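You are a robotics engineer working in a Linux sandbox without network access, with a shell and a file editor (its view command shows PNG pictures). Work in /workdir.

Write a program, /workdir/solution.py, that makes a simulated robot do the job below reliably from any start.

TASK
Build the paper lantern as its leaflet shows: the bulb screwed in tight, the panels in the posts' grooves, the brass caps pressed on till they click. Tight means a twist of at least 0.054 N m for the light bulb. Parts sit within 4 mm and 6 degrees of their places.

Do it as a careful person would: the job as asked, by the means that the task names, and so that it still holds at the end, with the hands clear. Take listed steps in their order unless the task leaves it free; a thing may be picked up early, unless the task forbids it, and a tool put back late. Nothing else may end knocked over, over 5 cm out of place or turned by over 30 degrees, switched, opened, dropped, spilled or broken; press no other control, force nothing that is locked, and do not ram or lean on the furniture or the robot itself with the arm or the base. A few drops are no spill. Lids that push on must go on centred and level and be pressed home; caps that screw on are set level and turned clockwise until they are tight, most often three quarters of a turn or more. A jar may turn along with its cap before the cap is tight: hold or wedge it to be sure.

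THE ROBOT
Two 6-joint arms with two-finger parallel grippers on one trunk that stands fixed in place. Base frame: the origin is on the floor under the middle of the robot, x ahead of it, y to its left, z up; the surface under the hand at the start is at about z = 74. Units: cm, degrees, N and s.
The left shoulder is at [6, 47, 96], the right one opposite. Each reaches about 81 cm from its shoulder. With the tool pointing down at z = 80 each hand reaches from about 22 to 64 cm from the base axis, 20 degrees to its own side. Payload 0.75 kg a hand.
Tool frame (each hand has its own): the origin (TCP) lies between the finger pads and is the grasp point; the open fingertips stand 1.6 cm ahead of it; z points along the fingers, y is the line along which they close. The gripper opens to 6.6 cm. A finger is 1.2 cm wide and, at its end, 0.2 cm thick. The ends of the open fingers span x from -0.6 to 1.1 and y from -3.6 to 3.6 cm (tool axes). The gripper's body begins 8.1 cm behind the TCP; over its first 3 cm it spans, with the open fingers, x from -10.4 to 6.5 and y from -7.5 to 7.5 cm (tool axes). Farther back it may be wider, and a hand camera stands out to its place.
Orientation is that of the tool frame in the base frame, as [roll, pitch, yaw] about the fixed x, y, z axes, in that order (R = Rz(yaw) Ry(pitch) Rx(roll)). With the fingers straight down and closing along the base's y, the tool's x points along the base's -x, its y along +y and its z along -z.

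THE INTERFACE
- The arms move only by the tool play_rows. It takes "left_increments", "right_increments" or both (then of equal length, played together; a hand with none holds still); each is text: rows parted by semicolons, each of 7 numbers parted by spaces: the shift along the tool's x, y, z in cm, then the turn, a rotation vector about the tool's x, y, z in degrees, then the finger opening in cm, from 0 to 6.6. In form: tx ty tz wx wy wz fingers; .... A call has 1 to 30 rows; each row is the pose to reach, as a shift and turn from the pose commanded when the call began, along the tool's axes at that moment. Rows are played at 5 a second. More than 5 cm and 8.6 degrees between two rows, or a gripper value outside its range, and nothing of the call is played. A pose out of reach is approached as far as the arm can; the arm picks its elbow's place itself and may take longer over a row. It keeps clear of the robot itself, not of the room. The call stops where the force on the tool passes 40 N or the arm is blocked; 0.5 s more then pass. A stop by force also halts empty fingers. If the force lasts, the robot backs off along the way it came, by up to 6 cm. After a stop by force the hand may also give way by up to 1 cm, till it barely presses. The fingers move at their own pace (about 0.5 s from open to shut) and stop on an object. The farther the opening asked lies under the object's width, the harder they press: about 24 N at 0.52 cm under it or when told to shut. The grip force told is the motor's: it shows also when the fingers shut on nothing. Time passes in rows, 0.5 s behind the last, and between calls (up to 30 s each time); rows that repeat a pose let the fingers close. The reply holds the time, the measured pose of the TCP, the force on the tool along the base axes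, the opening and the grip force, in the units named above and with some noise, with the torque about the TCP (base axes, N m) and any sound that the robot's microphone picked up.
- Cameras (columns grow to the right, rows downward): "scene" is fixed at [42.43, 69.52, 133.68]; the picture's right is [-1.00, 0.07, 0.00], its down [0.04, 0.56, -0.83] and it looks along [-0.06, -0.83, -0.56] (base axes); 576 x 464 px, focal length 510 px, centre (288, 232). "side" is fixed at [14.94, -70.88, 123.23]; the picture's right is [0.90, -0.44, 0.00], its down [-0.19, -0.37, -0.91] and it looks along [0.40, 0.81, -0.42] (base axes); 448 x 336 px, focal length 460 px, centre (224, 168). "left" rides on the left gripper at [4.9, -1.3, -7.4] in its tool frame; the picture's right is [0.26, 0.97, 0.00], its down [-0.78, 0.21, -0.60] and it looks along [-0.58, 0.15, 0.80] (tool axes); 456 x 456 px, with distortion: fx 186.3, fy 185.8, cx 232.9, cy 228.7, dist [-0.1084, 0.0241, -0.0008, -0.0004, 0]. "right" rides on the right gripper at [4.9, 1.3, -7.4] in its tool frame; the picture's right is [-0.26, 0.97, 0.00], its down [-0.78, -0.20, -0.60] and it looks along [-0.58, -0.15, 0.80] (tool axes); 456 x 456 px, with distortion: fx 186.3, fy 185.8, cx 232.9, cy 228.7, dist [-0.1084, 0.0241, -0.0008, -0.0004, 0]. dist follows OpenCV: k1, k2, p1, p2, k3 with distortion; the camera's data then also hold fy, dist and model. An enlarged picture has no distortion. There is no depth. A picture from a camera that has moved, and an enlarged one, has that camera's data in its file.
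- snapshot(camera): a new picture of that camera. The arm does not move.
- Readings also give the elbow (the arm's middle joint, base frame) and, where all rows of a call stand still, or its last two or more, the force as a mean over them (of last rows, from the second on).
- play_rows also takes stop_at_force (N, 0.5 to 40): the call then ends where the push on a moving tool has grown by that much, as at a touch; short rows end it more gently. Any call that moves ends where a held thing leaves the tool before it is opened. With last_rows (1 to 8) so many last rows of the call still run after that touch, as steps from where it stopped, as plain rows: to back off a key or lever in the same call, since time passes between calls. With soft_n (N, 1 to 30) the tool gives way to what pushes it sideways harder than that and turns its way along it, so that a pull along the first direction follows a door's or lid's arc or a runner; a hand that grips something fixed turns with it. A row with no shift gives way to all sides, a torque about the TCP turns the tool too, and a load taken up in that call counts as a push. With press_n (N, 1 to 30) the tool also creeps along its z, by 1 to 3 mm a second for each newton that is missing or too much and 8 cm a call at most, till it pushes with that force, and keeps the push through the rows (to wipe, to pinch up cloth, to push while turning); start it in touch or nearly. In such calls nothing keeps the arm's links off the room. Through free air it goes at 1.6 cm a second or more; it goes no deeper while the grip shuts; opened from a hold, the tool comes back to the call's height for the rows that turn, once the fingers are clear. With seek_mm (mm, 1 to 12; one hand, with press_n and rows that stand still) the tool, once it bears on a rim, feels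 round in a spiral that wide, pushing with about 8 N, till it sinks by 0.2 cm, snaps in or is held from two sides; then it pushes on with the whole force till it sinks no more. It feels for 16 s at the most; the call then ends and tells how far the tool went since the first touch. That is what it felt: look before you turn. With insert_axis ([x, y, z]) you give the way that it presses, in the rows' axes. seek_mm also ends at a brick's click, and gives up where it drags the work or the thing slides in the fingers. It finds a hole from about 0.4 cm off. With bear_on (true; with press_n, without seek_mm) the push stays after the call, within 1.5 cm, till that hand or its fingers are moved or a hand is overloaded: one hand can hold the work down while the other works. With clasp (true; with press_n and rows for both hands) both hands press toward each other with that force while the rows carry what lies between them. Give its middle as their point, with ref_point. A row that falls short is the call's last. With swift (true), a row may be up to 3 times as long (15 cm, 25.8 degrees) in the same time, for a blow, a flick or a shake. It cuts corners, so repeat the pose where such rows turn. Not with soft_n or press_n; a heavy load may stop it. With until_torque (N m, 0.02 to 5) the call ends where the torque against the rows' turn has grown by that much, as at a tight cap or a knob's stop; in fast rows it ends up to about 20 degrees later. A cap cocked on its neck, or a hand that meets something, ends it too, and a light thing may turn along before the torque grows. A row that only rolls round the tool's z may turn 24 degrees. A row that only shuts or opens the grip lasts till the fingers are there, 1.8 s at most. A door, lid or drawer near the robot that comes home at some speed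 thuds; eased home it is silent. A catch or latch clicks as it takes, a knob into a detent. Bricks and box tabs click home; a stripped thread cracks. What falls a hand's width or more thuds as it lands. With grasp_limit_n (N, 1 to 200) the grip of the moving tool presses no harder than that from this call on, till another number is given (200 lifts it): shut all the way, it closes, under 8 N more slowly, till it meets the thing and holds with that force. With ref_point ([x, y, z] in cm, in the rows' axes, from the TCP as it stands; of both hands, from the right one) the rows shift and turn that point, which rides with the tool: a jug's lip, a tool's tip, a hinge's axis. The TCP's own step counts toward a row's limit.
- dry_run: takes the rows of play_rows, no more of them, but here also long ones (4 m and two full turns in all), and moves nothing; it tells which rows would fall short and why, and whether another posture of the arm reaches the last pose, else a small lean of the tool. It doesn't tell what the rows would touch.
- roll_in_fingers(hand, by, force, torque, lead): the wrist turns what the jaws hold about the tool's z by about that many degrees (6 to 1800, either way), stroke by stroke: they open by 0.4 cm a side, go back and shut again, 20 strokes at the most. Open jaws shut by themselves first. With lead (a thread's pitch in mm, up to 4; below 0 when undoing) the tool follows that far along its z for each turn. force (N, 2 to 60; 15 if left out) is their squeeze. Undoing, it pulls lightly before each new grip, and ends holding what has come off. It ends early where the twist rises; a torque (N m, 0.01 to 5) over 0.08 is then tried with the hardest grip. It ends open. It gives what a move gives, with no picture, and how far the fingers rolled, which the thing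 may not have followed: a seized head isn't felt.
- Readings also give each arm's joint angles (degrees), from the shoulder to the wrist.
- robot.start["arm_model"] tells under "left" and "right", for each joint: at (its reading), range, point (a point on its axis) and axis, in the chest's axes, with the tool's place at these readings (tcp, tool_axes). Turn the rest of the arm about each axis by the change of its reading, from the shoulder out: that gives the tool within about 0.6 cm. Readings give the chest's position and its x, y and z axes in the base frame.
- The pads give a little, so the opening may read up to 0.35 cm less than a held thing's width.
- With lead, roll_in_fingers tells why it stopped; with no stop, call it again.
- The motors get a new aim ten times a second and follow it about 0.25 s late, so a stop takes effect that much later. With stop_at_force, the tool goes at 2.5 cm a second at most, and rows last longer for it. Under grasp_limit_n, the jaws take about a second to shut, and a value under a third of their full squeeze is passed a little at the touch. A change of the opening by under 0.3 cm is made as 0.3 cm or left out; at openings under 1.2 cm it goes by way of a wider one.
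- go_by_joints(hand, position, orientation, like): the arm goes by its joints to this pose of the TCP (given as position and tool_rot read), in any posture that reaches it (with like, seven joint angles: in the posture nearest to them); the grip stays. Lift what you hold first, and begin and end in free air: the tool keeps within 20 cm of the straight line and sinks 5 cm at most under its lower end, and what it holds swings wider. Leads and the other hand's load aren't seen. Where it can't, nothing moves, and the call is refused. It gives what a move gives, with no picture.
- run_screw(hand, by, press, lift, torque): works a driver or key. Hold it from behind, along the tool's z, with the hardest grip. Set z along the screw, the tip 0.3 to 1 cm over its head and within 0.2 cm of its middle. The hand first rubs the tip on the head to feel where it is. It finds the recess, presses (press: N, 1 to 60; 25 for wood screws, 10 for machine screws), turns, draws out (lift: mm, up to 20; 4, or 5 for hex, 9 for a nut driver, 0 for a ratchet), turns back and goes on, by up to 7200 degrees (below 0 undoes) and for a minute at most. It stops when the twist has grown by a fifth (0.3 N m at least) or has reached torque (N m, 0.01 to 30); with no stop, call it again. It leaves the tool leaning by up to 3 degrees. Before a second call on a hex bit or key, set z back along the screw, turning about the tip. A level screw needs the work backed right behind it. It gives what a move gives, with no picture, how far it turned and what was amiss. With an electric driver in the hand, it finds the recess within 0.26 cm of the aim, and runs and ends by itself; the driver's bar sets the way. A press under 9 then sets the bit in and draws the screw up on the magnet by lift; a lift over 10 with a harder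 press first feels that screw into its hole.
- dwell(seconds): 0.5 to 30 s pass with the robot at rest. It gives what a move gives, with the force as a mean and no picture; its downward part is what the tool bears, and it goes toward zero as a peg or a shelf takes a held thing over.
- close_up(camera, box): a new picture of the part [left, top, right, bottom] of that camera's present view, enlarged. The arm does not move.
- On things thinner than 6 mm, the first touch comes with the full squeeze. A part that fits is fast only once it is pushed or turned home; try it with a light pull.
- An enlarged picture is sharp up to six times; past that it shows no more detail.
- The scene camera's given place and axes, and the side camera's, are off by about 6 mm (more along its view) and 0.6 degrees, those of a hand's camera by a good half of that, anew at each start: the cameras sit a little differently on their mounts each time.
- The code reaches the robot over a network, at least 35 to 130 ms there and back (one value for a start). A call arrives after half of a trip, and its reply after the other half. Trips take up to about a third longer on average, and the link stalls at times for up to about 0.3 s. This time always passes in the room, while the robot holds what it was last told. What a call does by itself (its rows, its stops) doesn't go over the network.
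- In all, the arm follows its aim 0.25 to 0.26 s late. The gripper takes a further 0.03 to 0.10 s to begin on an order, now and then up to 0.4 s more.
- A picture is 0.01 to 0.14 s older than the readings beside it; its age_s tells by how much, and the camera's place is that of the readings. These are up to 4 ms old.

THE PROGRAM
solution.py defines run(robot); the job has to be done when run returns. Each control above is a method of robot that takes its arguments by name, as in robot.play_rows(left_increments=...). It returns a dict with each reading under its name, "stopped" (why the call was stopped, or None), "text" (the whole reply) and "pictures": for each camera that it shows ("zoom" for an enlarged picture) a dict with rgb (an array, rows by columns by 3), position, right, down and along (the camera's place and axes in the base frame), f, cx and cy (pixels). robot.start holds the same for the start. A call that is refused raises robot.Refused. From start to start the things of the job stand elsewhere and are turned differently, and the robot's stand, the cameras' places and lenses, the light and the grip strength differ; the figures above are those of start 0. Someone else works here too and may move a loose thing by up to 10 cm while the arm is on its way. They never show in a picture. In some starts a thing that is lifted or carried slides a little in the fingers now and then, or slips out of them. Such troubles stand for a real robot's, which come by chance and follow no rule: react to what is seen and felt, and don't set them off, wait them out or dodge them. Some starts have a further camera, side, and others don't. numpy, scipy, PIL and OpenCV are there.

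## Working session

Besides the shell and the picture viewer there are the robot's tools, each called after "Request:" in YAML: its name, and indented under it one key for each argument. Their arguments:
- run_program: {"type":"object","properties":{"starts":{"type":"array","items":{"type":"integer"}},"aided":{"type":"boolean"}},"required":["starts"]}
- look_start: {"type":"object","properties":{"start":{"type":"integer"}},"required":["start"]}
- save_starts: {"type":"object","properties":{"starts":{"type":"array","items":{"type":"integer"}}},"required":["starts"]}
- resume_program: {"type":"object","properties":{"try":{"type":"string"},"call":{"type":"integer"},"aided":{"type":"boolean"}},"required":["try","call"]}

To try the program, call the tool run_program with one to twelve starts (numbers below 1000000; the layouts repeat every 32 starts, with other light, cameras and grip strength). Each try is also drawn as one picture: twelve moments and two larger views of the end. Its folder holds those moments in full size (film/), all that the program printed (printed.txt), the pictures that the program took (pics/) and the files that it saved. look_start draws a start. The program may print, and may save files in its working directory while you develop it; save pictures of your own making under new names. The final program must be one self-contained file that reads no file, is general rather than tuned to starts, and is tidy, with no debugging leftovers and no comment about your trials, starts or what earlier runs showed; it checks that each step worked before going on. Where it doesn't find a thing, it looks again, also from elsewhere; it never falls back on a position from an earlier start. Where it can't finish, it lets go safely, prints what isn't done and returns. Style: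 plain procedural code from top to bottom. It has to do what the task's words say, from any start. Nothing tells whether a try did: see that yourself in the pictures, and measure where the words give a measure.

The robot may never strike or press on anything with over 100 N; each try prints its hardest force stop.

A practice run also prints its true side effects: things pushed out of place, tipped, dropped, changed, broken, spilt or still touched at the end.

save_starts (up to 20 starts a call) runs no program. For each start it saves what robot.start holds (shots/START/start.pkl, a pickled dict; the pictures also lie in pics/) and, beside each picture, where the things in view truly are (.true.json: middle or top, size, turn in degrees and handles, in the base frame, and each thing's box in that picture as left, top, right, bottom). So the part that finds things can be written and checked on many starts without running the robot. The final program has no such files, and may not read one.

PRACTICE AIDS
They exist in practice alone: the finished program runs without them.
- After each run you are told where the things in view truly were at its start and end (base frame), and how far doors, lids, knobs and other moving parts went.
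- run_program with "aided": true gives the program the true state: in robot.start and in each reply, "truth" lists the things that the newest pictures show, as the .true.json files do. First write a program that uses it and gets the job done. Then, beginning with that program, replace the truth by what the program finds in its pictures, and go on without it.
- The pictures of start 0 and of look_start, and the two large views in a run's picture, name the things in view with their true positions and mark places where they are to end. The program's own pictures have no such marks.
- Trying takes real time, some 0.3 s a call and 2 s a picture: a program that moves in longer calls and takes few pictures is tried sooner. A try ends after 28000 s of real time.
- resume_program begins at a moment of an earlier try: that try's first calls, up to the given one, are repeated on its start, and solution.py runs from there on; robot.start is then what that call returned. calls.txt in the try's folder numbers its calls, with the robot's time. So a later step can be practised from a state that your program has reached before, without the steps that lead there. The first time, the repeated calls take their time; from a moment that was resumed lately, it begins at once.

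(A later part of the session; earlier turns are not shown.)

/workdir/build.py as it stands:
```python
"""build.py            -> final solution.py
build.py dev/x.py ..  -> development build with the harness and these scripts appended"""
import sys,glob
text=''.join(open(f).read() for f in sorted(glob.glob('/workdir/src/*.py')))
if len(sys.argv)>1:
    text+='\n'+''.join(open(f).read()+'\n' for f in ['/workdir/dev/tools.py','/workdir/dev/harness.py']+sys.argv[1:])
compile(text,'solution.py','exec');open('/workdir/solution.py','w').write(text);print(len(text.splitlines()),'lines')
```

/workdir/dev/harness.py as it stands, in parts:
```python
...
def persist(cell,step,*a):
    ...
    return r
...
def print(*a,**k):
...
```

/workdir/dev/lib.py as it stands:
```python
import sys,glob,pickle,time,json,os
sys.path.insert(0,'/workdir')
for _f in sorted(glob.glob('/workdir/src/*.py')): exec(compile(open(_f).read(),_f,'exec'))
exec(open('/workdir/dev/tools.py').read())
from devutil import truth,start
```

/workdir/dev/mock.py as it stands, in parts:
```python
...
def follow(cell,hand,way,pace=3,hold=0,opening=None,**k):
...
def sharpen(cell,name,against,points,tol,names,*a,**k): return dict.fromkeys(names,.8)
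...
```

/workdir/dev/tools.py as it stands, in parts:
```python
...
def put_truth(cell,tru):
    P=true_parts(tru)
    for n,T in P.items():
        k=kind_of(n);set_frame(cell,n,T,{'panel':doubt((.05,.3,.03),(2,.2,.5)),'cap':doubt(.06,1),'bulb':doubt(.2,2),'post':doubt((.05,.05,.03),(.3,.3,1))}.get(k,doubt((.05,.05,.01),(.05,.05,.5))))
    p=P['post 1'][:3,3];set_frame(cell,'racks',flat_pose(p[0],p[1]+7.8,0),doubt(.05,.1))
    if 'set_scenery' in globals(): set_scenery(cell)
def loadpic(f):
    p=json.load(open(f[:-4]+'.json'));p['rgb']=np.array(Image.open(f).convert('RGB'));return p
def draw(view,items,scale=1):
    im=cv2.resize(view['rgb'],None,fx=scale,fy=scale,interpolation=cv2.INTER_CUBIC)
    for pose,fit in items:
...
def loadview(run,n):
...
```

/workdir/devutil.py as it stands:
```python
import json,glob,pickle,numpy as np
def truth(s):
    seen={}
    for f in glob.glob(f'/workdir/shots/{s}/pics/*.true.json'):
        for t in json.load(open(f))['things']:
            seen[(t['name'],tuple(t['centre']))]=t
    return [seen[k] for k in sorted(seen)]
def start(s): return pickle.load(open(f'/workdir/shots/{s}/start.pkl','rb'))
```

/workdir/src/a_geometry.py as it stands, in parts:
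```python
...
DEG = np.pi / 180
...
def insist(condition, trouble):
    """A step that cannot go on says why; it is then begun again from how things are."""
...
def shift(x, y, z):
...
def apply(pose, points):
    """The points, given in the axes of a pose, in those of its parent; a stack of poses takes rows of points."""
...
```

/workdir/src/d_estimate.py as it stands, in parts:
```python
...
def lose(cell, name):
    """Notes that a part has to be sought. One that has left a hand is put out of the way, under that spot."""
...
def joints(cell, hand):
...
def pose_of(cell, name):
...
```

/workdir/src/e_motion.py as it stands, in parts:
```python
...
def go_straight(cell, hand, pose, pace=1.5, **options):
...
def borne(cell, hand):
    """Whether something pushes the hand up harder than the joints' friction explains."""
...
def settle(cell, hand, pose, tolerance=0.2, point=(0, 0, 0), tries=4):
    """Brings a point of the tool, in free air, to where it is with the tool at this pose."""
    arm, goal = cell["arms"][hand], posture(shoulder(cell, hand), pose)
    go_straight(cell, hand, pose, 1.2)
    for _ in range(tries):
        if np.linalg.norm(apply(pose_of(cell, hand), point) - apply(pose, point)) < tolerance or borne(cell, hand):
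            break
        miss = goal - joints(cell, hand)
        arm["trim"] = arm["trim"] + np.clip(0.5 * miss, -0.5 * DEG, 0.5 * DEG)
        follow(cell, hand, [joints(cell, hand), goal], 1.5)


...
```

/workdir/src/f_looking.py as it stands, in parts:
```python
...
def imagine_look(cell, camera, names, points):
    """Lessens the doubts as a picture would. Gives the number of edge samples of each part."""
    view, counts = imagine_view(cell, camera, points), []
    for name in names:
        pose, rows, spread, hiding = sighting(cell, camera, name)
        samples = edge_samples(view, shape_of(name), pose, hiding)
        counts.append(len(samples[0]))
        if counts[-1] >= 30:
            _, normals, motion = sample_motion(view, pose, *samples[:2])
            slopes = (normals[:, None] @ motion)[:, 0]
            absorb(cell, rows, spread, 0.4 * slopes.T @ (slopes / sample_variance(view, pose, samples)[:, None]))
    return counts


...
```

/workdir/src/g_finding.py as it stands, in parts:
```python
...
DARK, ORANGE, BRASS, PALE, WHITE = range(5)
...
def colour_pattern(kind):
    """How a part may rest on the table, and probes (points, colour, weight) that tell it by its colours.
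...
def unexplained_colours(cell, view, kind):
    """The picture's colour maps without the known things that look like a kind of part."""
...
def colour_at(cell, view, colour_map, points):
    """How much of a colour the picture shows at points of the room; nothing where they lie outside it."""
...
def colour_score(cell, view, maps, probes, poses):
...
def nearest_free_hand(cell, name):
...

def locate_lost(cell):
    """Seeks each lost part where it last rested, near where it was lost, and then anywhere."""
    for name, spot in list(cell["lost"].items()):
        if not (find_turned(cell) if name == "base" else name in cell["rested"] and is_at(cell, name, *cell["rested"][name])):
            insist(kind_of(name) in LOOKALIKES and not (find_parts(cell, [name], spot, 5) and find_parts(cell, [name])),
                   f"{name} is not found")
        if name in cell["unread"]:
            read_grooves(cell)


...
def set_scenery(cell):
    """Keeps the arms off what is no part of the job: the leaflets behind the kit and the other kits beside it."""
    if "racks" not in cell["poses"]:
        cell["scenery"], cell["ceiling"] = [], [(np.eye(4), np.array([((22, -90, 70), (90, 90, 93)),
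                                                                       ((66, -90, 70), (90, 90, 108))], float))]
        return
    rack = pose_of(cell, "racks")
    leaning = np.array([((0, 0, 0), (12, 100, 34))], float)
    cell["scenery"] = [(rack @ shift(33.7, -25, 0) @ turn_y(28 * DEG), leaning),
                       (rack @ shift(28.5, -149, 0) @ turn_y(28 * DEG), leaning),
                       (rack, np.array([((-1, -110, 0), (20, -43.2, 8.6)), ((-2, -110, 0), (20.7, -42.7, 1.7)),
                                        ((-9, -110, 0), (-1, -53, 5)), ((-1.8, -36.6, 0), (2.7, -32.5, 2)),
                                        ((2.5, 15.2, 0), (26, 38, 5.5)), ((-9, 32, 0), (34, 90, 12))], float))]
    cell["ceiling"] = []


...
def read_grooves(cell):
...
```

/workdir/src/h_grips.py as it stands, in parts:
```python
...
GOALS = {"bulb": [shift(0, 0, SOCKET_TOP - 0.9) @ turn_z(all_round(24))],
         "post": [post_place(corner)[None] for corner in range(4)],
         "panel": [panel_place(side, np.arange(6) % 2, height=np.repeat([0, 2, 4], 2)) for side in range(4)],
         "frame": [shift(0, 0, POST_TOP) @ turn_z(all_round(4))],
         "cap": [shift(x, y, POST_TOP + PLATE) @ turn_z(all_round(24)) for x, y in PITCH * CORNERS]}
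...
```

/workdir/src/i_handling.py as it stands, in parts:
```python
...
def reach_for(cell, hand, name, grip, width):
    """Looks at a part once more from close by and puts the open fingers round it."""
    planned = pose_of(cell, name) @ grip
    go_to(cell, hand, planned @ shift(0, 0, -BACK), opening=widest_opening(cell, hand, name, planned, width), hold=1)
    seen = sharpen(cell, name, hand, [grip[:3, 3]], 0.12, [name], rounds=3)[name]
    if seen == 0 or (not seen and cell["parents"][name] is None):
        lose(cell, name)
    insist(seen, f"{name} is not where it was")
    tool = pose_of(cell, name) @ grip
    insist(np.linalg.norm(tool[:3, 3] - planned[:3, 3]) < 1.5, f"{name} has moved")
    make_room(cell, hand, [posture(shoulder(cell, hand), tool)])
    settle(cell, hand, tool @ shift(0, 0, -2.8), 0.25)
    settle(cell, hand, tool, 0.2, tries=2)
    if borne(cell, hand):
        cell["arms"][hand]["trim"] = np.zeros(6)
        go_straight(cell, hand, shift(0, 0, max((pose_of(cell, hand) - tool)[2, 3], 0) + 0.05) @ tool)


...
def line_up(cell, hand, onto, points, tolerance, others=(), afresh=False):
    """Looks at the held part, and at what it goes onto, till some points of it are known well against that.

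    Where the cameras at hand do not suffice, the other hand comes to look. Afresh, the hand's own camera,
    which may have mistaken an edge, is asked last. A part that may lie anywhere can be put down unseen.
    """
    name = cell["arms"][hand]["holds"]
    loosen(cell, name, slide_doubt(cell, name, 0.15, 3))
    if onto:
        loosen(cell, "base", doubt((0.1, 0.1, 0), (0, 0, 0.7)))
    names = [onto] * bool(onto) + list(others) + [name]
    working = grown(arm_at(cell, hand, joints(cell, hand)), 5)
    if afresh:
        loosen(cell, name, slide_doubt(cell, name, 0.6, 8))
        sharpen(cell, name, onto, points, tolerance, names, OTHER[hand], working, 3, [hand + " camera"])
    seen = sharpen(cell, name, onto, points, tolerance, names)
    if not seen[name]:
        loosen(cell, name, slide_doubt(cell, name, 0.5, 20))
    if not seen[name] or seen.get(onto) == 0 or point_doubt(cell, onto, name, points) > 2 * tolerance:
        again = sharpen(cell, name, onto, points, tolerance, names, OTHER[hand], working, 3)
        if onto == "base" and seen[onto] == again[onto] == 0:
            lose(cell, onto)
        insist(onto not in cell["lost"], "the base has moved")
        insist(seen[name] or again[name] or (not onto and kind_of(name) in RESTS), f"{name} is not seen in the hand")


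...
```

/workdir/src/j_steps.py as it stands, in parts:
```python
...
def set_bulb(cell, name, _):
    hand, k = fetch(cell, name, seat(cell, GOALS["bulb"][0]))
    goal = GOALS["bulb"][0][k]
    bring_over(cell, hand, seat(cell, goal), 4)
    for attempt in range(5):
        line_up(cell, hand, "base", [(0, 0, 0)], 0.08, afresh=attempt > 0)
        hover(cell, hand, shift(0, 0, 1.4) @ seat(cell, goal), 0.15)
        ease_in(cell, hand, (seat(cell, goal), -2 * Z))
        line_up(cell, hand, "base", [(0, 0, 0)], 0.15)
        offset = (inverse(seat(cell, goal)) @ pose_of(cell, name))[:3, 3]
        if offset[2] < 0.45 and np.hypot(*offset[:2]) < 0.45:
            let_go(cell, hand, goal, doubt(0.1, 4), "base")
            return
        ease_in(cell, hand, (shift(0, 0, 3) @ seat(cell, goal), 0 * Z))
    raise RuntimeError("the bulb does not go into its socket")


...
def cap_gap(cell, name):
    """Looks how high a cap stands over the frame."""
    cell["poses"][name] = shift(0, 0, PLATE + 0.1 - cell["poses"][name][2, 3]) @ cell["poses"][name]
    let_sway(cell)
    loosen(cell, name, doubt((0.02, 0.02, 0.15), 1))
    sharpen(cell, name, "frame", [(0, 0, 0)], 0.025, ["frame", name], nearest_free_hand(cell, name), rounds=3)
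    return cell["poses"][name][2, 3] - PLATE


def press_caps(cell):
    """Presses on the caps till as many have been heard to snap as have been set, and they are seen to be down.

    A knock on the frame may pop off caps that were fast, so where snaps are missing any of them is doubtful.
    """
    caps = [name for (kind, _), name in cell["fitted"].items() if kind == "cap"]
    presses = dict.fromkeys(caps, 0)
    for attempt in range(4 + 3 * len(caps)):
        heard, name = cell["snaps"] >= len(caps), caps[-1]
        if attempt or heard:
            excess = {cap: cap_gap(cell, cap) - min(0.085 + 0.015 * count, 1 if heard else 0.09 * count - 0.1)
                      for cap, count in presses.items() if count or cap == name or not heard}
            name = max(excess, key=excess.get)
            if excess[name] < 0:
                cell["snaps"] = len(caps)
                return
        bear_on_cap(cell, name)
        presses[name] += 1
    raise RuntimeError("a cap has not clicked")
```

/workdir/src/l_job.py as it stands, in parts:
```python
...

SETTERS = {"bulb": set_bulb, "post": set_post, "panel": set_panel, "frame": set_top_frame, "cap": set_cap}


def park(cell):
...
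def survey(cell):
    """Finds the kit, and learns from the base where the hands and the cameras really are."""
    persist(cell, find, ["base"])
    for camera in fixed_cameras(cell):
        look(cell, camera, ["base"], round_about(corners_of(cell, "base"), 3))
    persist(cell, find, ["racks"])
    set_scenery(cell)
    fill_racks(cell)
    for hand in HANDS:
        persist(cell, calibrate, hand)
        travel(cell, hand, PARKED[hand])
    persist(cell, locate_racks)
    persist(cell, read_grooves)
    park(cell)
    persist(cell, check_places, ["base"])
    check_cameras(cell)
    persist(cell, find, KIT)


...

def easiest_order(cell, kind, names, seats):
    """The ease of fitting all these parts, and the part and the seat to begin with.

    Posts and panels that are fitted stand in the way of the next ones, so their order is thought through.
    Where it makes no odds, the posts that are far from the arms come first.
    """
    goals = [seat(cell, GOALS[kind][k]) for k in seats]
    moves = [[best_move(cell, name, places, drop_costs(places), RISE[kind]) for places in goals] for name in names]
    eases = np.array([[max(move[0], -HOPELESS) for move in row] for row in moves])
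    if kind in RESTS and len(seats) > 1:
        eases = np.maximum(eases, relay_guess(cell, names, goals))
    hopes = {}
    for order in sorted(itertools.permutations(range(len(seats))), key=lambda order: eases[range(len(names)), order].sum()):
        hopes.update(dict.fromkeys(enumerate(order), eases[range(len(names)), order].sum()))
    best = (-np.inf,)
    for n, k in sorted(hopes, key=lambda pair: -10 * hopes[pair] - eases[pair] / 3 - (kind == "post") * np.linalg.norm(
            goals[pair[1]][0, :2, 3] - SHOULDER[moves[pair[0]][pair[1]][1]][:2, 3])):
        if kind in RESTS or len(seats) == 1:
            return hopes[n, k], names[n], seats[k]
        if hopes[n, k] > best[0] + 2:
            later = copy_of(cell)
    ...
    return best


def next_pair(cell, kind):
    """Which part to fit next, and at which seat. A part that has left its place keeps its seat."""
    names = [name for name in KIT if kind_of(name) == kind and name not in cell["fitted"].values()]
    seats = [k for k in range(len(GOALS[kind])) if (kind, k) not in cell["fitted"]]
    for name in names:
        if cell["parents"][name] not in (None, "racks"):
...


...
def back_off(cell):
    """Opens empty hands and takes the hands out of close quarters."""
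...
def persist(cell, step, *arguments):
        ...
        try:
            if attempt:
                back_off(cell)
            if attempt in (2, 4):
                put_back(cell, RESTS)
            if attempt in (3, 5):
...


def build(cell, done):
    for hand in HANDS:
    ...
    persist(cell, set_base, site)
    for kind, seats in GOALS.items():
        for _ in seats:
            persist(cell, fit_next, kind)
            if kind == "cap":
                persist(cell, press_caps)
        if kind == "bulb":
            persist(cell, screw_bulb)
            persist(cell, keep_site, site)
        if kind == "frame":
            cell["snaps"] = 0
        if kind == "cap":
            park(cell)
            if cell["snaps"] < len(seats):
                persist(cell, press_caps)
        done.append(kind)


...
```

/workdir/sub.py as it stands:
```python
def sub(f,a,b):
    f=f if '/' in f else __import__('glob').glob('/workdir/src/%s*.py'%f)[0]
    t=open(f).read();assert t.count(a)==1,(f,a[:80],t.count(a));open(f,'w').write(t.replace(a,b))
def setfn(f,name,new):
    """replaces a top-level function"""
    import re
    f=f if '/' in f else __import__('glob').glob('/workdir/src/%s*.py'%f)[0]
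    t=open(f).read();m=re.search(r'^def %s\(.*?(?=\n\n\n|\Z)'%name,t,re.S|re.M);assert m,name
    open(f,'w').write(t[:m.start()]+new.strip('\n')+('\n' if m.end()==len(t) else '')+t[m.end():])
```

```bash
cd /workdir && cat > /tmp/ed28.py <<'E'
from sub import *
sub('j_',"if offset[2] < 0.45 and np.hypot(*offset[:2]) < 0.45:","if offset[2] < 0.45 and np.hypot(*offset[:2]) < 1.2:")
sub('g_',"((-1.8, -36.6, 0), (2.7, -32.5, 2))","((-1.9, -36.9, 0), (3.1, -32.2, 2))")
sub('e_',"""    go_straight(cell, hand, pose, 1.2)
    for _ in range(tries):
        if np.linalg.norm(apply(pose_of(cell, hand), point) - apply(pose, point)) < tolerance or borne(cell, hand):
            break
        miss = goal - joints(cell, hand)
        arm["trim"] = arm["trim"] + np.clip(0.5 * miss, -0.5 * DEG, 0.5 * DEG)
        follow(cell, hand, [joints(cell, hand), goal], 1.5)
""","""    reply = go_straight(cell, hand, pose, 1.2)
    for _ in range(tries):
        there = np.linalg.norm(apply(pose_of(cell, hand), point) - apply(pose, point)) < tolerance
        if there or reply["stopped"] or borne(cell, hand):
            break
        miss = goal - joints(cell, hand)
        arm["trim"] = arm["trim"] + np.clip(0.5 * miss, -0.5 * DEG, 0.5 * DEG)
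        reply = follow(cell, hand, [joints(cell, hand), goal], 1.5)
""")
sub('i_',"""    if borne(cell, hand):
        cell["arms"][hand]["trim"] = np.zeros(6)
""","""    insist(np.linalg.norm((pose_of(cell, hand) - tool)[:3, 3]) < 1, "the fingers have met something")
    if borne(cell, hand):
        cell["arms"][hand]["trim"] = np.zeros(6)
""")
sub('i_',"""        if onto == "base" and seen[onto] == again[onto] == 0:
            lose(cell, onto)
        insist(onto not in cell["lost"], "the base has moved")
""","""        if onto and seen[onto] == again[onto] == 0:
            lose(cell, "base")
        insist(not onto or "base" not in cell["lost"], "the base has moved")
""")
sub('i_',"""    if seen == 0 or (not seen and cell["parents"][name] is None):
        lose(cell, name)
""","""    if seen == 0 and cell["parents"][name] in ("base", "frame"):
        lose(cell, "base")
    if seen == 0 or (not seen and cell["parents"][name] is None):
        lose(cell, name)
""")
sub('j_',"""    sharpen(cell, name, "frame", [(0, 0, 0)], 0.025, ["frame", name], nearest_free_hand(cell, name), rounds=3)
""","""    seen = sharpen(cell, name, "frame", [(0, 0, 0)], 0.025, ["frame", name], nearest_free_hand(cell, name), rounds=3)
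    for part in ["base", name] * (seen[name] == 0):
        lose(cell, part)
    insist(not cell["lost"], f"{name} is not seen on its pin")
""")
sub('j_',"""    caps = [name for (kind, _), name in cell["fitted"].items() if kind == "cap"]
    presses = dict.fromkeys(caps, 0)
    for attempt in range(4 + 3 * len(caps)):
""","""    locate_lost(cell)
    cell["fitted"] = {key: name for key, name in cell["fitted"].items() if cell["parents"][name]}
    caps = [name for (kind, _), name in cell["fitted"].items() if kind == "cap"]
    presses = dict.fromkeys(caps, 0)
    if not caps:
        return
    for attempt in range(4 + 3 * len(caps)):
""")
sub('l_',"""    persist(cell, find, ["racks"])
    set_scenery(cell)
""","""    persist(cell, find, ["racks"])
""")
sub('l_',"""        try:
            if attempt:
                back_off(cell)
""","""        try:
            set_scenery(cell)
            if attempt:
                back_off(cell)
""")
sub('l_',"""        for _ in seats:
            persist(cell, fit_next, kind)
            if kind == "cap":
                persist(cell, press_caps)
        if kind == "bulb":
            persist(cell, screw_bulb)
            persist(cell, keep_site, site)
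        if kind == "frame":
            cell["snaps"] = 0
        if kind == "cap":
            park(cell)
            if cell["snaps"] < len(seats):
                persist(cell, press_caps)
        done.append(kind)
""","""        fit_all(cell, kind)
        done.append(kind)
        if kind == "bulb":
            persist(cell, keep_site, site)
""")
sub('l_',"    for kind, seats in GOALS.items():\n","    for kind in GOALS:\n")
sub('l_',"def build(cell, done):",'''def fit_all(cell, kind):
    """Fits the parts of a kind, and makes the bulb and the caps fast. One that comes off is fitted again."""
    cell["snaps"] = 0
    for _ in range(len(GOALS[kind]) + 3):
        persist(cell, fit_next, kind)
        if kind in FASTENERS:
            persist(cell, FASTENERS[kind])
        if kind == "cap" and not open_seats(cell, kind):
            park(cell)
            if cell["snaps"] < len(GOALS[kind]):
                persist(cell, press_caps)
        if not open_seats(cell, kind):
            return
    raise RuntimeError(f"a {kind} keeps coming off")


def build(cell, done):''')
sub('l_',"""    seats = [k for k in range(len(GOALS[kind])) if (kind, k) not in cell["fitted"]]
    for name in names:""","""    for name in names:""")
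sub('l_',"""easiest_order(cell, kind, names, seats)
    return name, cell["bound for"]""","""easiest_order(cell, kind, names, open_seats(cell, kind))
    return name, cell["bound for"]""")
sub('l_',"def next_pair(cell, kind):",'''def open_seats(cell, kind):
    return [k for k in range(len(GOALS[kind])) if (kind, k) not in cell["fitted"]]


def next_pair(cell, kind):''')
sub('l_',""""frame": set_top_frame, "cap": set_cap}
""",""""frame": set_top_frame, "cap": set_cap}
FASTENERS = {"bulb": screw_bulb, "cap": press_caps}
""")
# a part that is found on the table is no longer fitted
sub('j_',"""    cell["fitted"] = {key: name for key, name in cell["fitted"].items() if cell["parents"][name]}
""","")
sub('g_',"""        if name in cell["unread"]:
            read_grooves(cell)
""","""        cell["fitted"] = {key: part for key, part in cell["fitted"].items() if cell["parents"][part]}
        if name in cell["unread"]:
            read_grooves(cell)
""")
sub('j_',"""    locate_lost(cell)
    over = shift(""","""    locate_lost(cell)
    if "bulb" not in cell["fitted"].values():
        return
    over = shift(""")
E
PYTHONPATH=/workdir python3 /tmp/ed28.py && python3 build.py dev/s_full.py && cat mockall && sed -n 1,200p dev/mock.py | head -120
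```

```text
3109 lines
#!/bin/bash
# mockall a b c ... : runs the mock on two cores
cd /workdir; printf '%s\n' "$@" | V=1 OMP_NUM_THREADS=1 xargs -P2 -n1 python3 dev/mock.py 2>&1 | sed -E 's/(!! Trouble: [^.]*\. )\1+/\1x /g' | sort -n
# kinematic mock: ideal joints and perception; tests the planning of the whole job
exec(open('/workdir/dev/lib.py').read())
V=os.environ.get('V')
def lean_of(T): return round(np.arccos(min(1,-T[2,2]))/DEG*(1 if T[2,0]<=0 else -1)),round(heading(T[:3,2])/DEG)
LOG=[];ST={}
def restate_aim(cell,hand): cell['arms'][hand].update(trim=np.zeros(6),way=np.zeros(6),goal=joints(cell,hand),aim=joints(cell,hand))
def follow(cell,hand,way,pace=3,hold=0,opening=None,**k):
    arm=cell['arms'][hand];way=finely(way,.7)
    if opening is not None: arm['width']=arm['opening']=opening
    lim=np.minimum(way-(JOINT_RANGE[0]-DEG*np.array([10,10,8,10,8,8])),JOINT_RANGE[1]+DEG*np.array([10,3,5,10,5,8])-way)
    if lim.min()<0: LOG.append('LIMIT j%d %.0f'%(np.argmin(lim.min(0))+1,lim.min()/DEG))
    b=arm_bodies(hand,link_poses(shoulder(cell,hand),way),arm['width'])
    g=gaps(b[:-2],room(cell,more=arm_at(cell,OTHER[hand],joints(cell,OTHER[hand])))).min()
    if g<.3: LOG.append('CLOSE %.1f in %s'%(g,sys._getframe(3).f_code.co_name))
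    ST['len']=ST.get('len',0)+np.linalg.norm(np.diff(way,axis=0)*JOINT_REACH,axis=1).sum()
    arm['read']=way[-1];arm['goal']=arm['aim']=way[-1];return {'stopped':None}
def give(*a): return np.zeros(6)
def play(cell,hand,aims,opening=None,**k):
    arm=cell['arms'][hand]
    if opening is not None: arm['opening']=opening;arm['width']=opening or (3.3 if sys._getframe(2).f_code.co_name=='screw_bulb' else arm['width']-1.3 if arm['width']>2 else .4)
    return {hand+'_ft_torque':[0,0,.2],'stopped':None}
def sharpen(cell,name,against,points,tol,names,*a,**k): return dict.fromkeys(names,.8)
def point_doubt(*a): return 0
def check_places(*a): pass
def survey(cell): put_truth(cell,ST['truth'])
_pu=take_hold
def take_hold(cell,hand,name,g):
    LOG.append('%s:%s%s%s'%(hand[0].upper(),name,lean_of(pose_of(cell,name)@GRIPS[kind_of(name)]['taken'][g]),'*'*int(ease_of_taking(cell,hand,name)[g]<-15)));_pu(cell,hand,name,g)
_lg=let_go
def let_go(cell,hand,pose,c,parent=None):
    LOG[-1]+='>%s%s'%('' if parent else '[%.0f,%.0f]'%tuple(pose[:2,3]),lean_of(pose_of(cell,hand)));_lg(cell,hand,pose,c,parent)
_push=push
def push(cell,hand,s,*a,**k):
    cell['snaps']+=s[-1][1][2]<-7;return _push(cell,hand,s,*a,**k)
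def cap_gap(*a): return 0
def turn_bulb(cell,hand,stroke):
    cell['poses']['bulb']=shift(0,0,BULB_TIGHT);cell['arms'][hand]['width']=5.4
    if os.environ.get('TURN'):
        T=cell['poses']['base'];cell['poses']['base']=shift(-.5,-1.5,0)@T@turn_z(-25*DEG)
    return True
_is=is_seated
def is_seated(cell,name,k): return True
_cs=choose_site
def choose_site(cell):
    t=time.time();s=_cs(cell);LOG.append('SITE (%.1f,%.1f|%.0f) %.1f t%.0f'%(*s[:2,3],heading(s[:3,0])/DEG,sum(site_eases(cell,s,[])),time.time()-t));return s
_fs=screw_bulb
def screw_bulb(cell):
    over=shift(*apply(pose_of(cell,'bulb'),(0,0,5.7)));LOG.append('stroke %d'%(max(free_stroke(cell,h,over)[0] for h in HANDS)/DEG));_fs(cell)
_print=print
def print(*a): LOG.append('!! '+' '.join(map(str,a)))
if __name__=='__main__':
  for s in map(int,sys.argv[1:]):
    LOG.clear();ST.clear();ST['truth']=truth(s);t=time.time()
    try: run(Fake(start(s)))
    except Exception:
        import traceback;LOG.append('CRASH '+' / '.join(traceback.format_exc().splitlines()[-4:])[-300:])
    _print(s,'t%.0f len%.0f'%(time.time()-t,ST['len']),' '.join(l.replace(', ',',') for l in LOG if V or l[1]!=':' or '[' in l),flush=True)
```

```bash
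cd /workdir && cat > /tmp/ed29.py <<'E'
from sub import *
sub('i_',"""    if seen == 0 and cell["parents"][name] in ("base", "frame"):
        lose(cell, "base")
""","")
sub('j_',"""    for part in ["base", name] * (seen[name] == 0):
        lose(cell, part)
    insist(not cell["lost"], f"{name} is not seen on its pin")
""","""    if seen[name] == 0:
        lose(cell, name)
    insist(not cell["lost"], f"{name} is not seen on its pin")
""")
sub('g_',"""    for name, spot in list(cell["lost"].items()):""","""    for name, spot in sorted(cell["lost"].items()):""")
E
PYTHONPATH=/workdir python3 /tmp/ed29.py
grep -h -B6 "> cap_gap" runs/035_start*/log.txt runs/034_start*/log.txt | grep "see.* cap" | awk '{for(i=1;i<=NF;i++) if($i ~ /^q[0-9]/) print substr($i,2,3)}' | sort | uniq -c; ls runs/035_start73/views | grep jpg | tail -40 | tr '\n' ' '; ./lg 035_start73 see | grep -n "scene" | tail -12 | cut -c1-150
```

```text
      1 0.0
     10 0.1
     13 0.2
     10 0.3
     13 0.4
     25 0.5
     54 0.6
     68 0.7
     22 0.8
0729.jpg 0731.jpg 0733.jpg 0735.jpg 0738.jpg 0740.jpg 0742.jpg 0744.jpg 0764.jpg 0765.jpg 0768.jpg 0770.jpg 0771.jpg 0773.jpg 0775.jpg 0776.jpg 0777.jpg 0796.jpg 0798.jpg 0800.jpg 0801.jpg 0803.jpg 0806.jpg 0808.jpg 0827.jpg 0829.jpg 0831.jpg 0832.jpg 0833.jpg 0835.jpg 0837.jpg 0856.jpg 0858.jpg 0860.jpg 0861.jpg 0863.jpg 0865.jpg 0867.jpg 0868.jpg 0869.jpg 946:[719 1193s]    see 719 scene cap 3 hidden
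947:[719 1193s]    see 719 scene cap 3 hidden
948:[719 1193s]    see 719 scene cap 3 hidden
949:[719 1193s]   -> examine scene camera cap 3 [ 43.34 -16.73] False 
981:[765 1271s]    see 765 scene frame q0.47 n945 s8  [ 0.11 -0.1   0.02] [ 0.1 -0.2  0. ]
982:[765 1271s]    see 765 scene cap 3 q0.63 n58 s16  [ 0.01  0.08 -0.25] [ 2.5 -1.3  0.1]
995:[776 1294s]    see 776 scene cap 1 q0.72 n84 s28  [ 0.92 -0.19  0.01] [-2.5 -4.8  1.3]
1010:[796 1314s]    see 796 scene frame q0.76 n820 s17 WIDER [0.64 0.4  0.17] [ 0.4  0.1 -0.6]
1011:[796 1314s]    see 796 scene cap 3 q0.10 n42 s9 REJECTED [-0.02 -0.   -0.46] [-0.  -0.4  0. ]
1039:[827 1358s]    see 827 scene frame q0.63 n776 s20  [ 0.57 -0.01  0.01] [ 0.3  0.1 -1.7]
1040:[827 1358s]    see 827 scene cap 3 q0.12 n42 s7 REJECTED [-0.01  0.02 -0.42] [-0.2 -0.3 -0. ]
1083:[868 1427s]    see 868 scene cap 1 q0.12 n55 s5 REJECTED [ 0.04 -0.2  -0.37] [0.5 0.2 0.2]
```

```bash
cd /workdir && python3 - <<'E'
import glob,re
for f in sorted(glob.glob('runs/03[45]_start*/log.txt')):
    L=open(f).read().splitlines();out=[]
    for i,l in enumerate(L):
        if '> cap_gap' in l:
            qs=[];j=i-1
            while '   see' in L[j] or 'reply' in L[j]:
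                m=re.search(r'cap \d q([\d.]+).*?(REJECTED)?\s+\[',L[j])
                if m: qs.append(m.group(1)+('R' if 'REJECTED' in L[j] else ''))
                j-=1
            if not any('R' not in q for q in qs): out.append(qs)
    print(f[5:17],sum('> cap_gap' in l for l in L),out[:6])
E
cat > /tmp/t_built.py <<'E'
exec(open('/workdir/dev/lib.py').read())
import re
for run in ('035_start73','035_start74','035_start33','035_start67'):
    L=[l for l in open(f'/workdir/runs/{run}/log.txt') if re.search(r'see \d+ scene frame q',l)]
    n=int(re.search(r'see (\d+)',L[-1]).group(1))
    c,v=loadview(run,n)
    c['lost']['base']=0
    maps=unexplained_colours(c,v,'base');pr=colour_pattern('base')[1]
    T=pose_of(c,'base')
    print(run,n,[float(colour_at(c,v,maps[col],apply(T,p)).mean().round(2)) for p,col,w in pr],colour_score(c,v,maps,pr,T),colour_at(c,v,maps[PALE],apply(T,pr[0][0][:1])))
E
python3 /tmp/t_built.py
```

```text
034_start33/ 0 []
034_start42/ 4 []
034_start43/ 4 []
034_start46/ 4 []
034_start64/ 4 []
034_start65/ 4 []
034_start66/ 4 []
034_start67/ 4 []
034_start68/ 3 []
034_start69/ 0 []
034_start70/ 4 []
034_start72/ 5 []
035_start33/ 4 []
035_start67/ 4 []
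035_start68/ 5 []
035_start69/ 0 []
035_start71/ 4 []
035_start73/ 17 [['0.35R', '0.29R', '0.38R'], ['0.22R', '0.17R', '0.19R'], ['0.22R', '0.35R', '0.20R'], ['0.29R', '0.15R', '0.25R'], ['0.23R', '0.12R', '0.10R'], ['0.12R', '0.30R', '0.12R']]
035_start74/ 4 []
035_start75/ 4 []
035_start76/ 4 []
035_start77/ 4 []
035_start78/ 4 []
035_start79/ 4 []
035_start73 827 [0.0, 0.0, 0.0] 0.0 [0.]
035_start74 644 [0.27000001072883606, 0.07000000029802322, 0.10000000149011612] 0.11849562 [0.26]
035_start33 577 [0.0, 0.019999999552965164, 0.0] 0.016877517 [0.]
035_start67 625 [0.0, 0.0, 0.0] 0.0 [0.]
```

```bash
cd /workdir && timeout 560 ./mockall 0 2 | cut -c1-900; python3 build.py dev/s_full.py
```

```text
0 t61 len4034 SITE (45.5,6.5|0) -20.1 t12 R:base(30,79)>[46,7](30,75) R:bulb(11,-108)>[40,-12](11,90) R:bulb(19,-90)>(-60,90) L:post 3(40,0)>(40,0) R:post 1(40,0)>(40,90) L:post 4(20,0)>(20,-90) L:post 2(30,0)>(30,-90) L:panel 2(-20,-90)>(-20,-90) L:panel 3(-20,-90)>(-20,0) L:panel 1(-50,-90)>(-50,-90) L:panel 4(-50,-90)>(-50,0) R:frame(10,92)>[50,-12](10,0) R:frame(50,0)>(50,90) R:cap 1(20,-159)>(-70,30) R:cap 4(-40,17)>(50,90) L:cap 3(-20,-174)>(70,-75) R:cap 2(30,-7)>[41,-8](30,150) L:cap 2(40,-15)>(-50,-90) !! The lantern is built.
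2 t66 len4280 SITE (45.5,6.5|0) -22.8 t14 L:base(15,-22)>[45,7](15,15) R:bulb(29,-69)>(-50,90) L:post 3(40,0)>(40,0) R:post 1(40,0)>(40,90) L:post 2(20,90)>(20,-90) L:post 4(30,-90)>(30,-90) L:panel 2(-20,-90)>(-20,0) L:panel 3(-20,-90)>(-20,-90) L:panel 1(-50,-90)>(-50,-90) L:panel 4(-50,-90)>(-50,0) R:frame(10,83)>[53,-16](10,0) R:frame(50,0)>(50,90) R:cap 2(-30,-156)>(60,75) R:cap 1(10,-155)>[35,-4](10,0) L:cap 1(30,0)>(-60,-90) R:cap 3(0,-167)>[54,-18](0,-127) R:cap 3(40,-30)>(-50,0) R:cap 4(50,51)>[51,-13](50,-30) R:cap 4(30,60)>(-60,30) !! The lantern is built.
3107 lines
```

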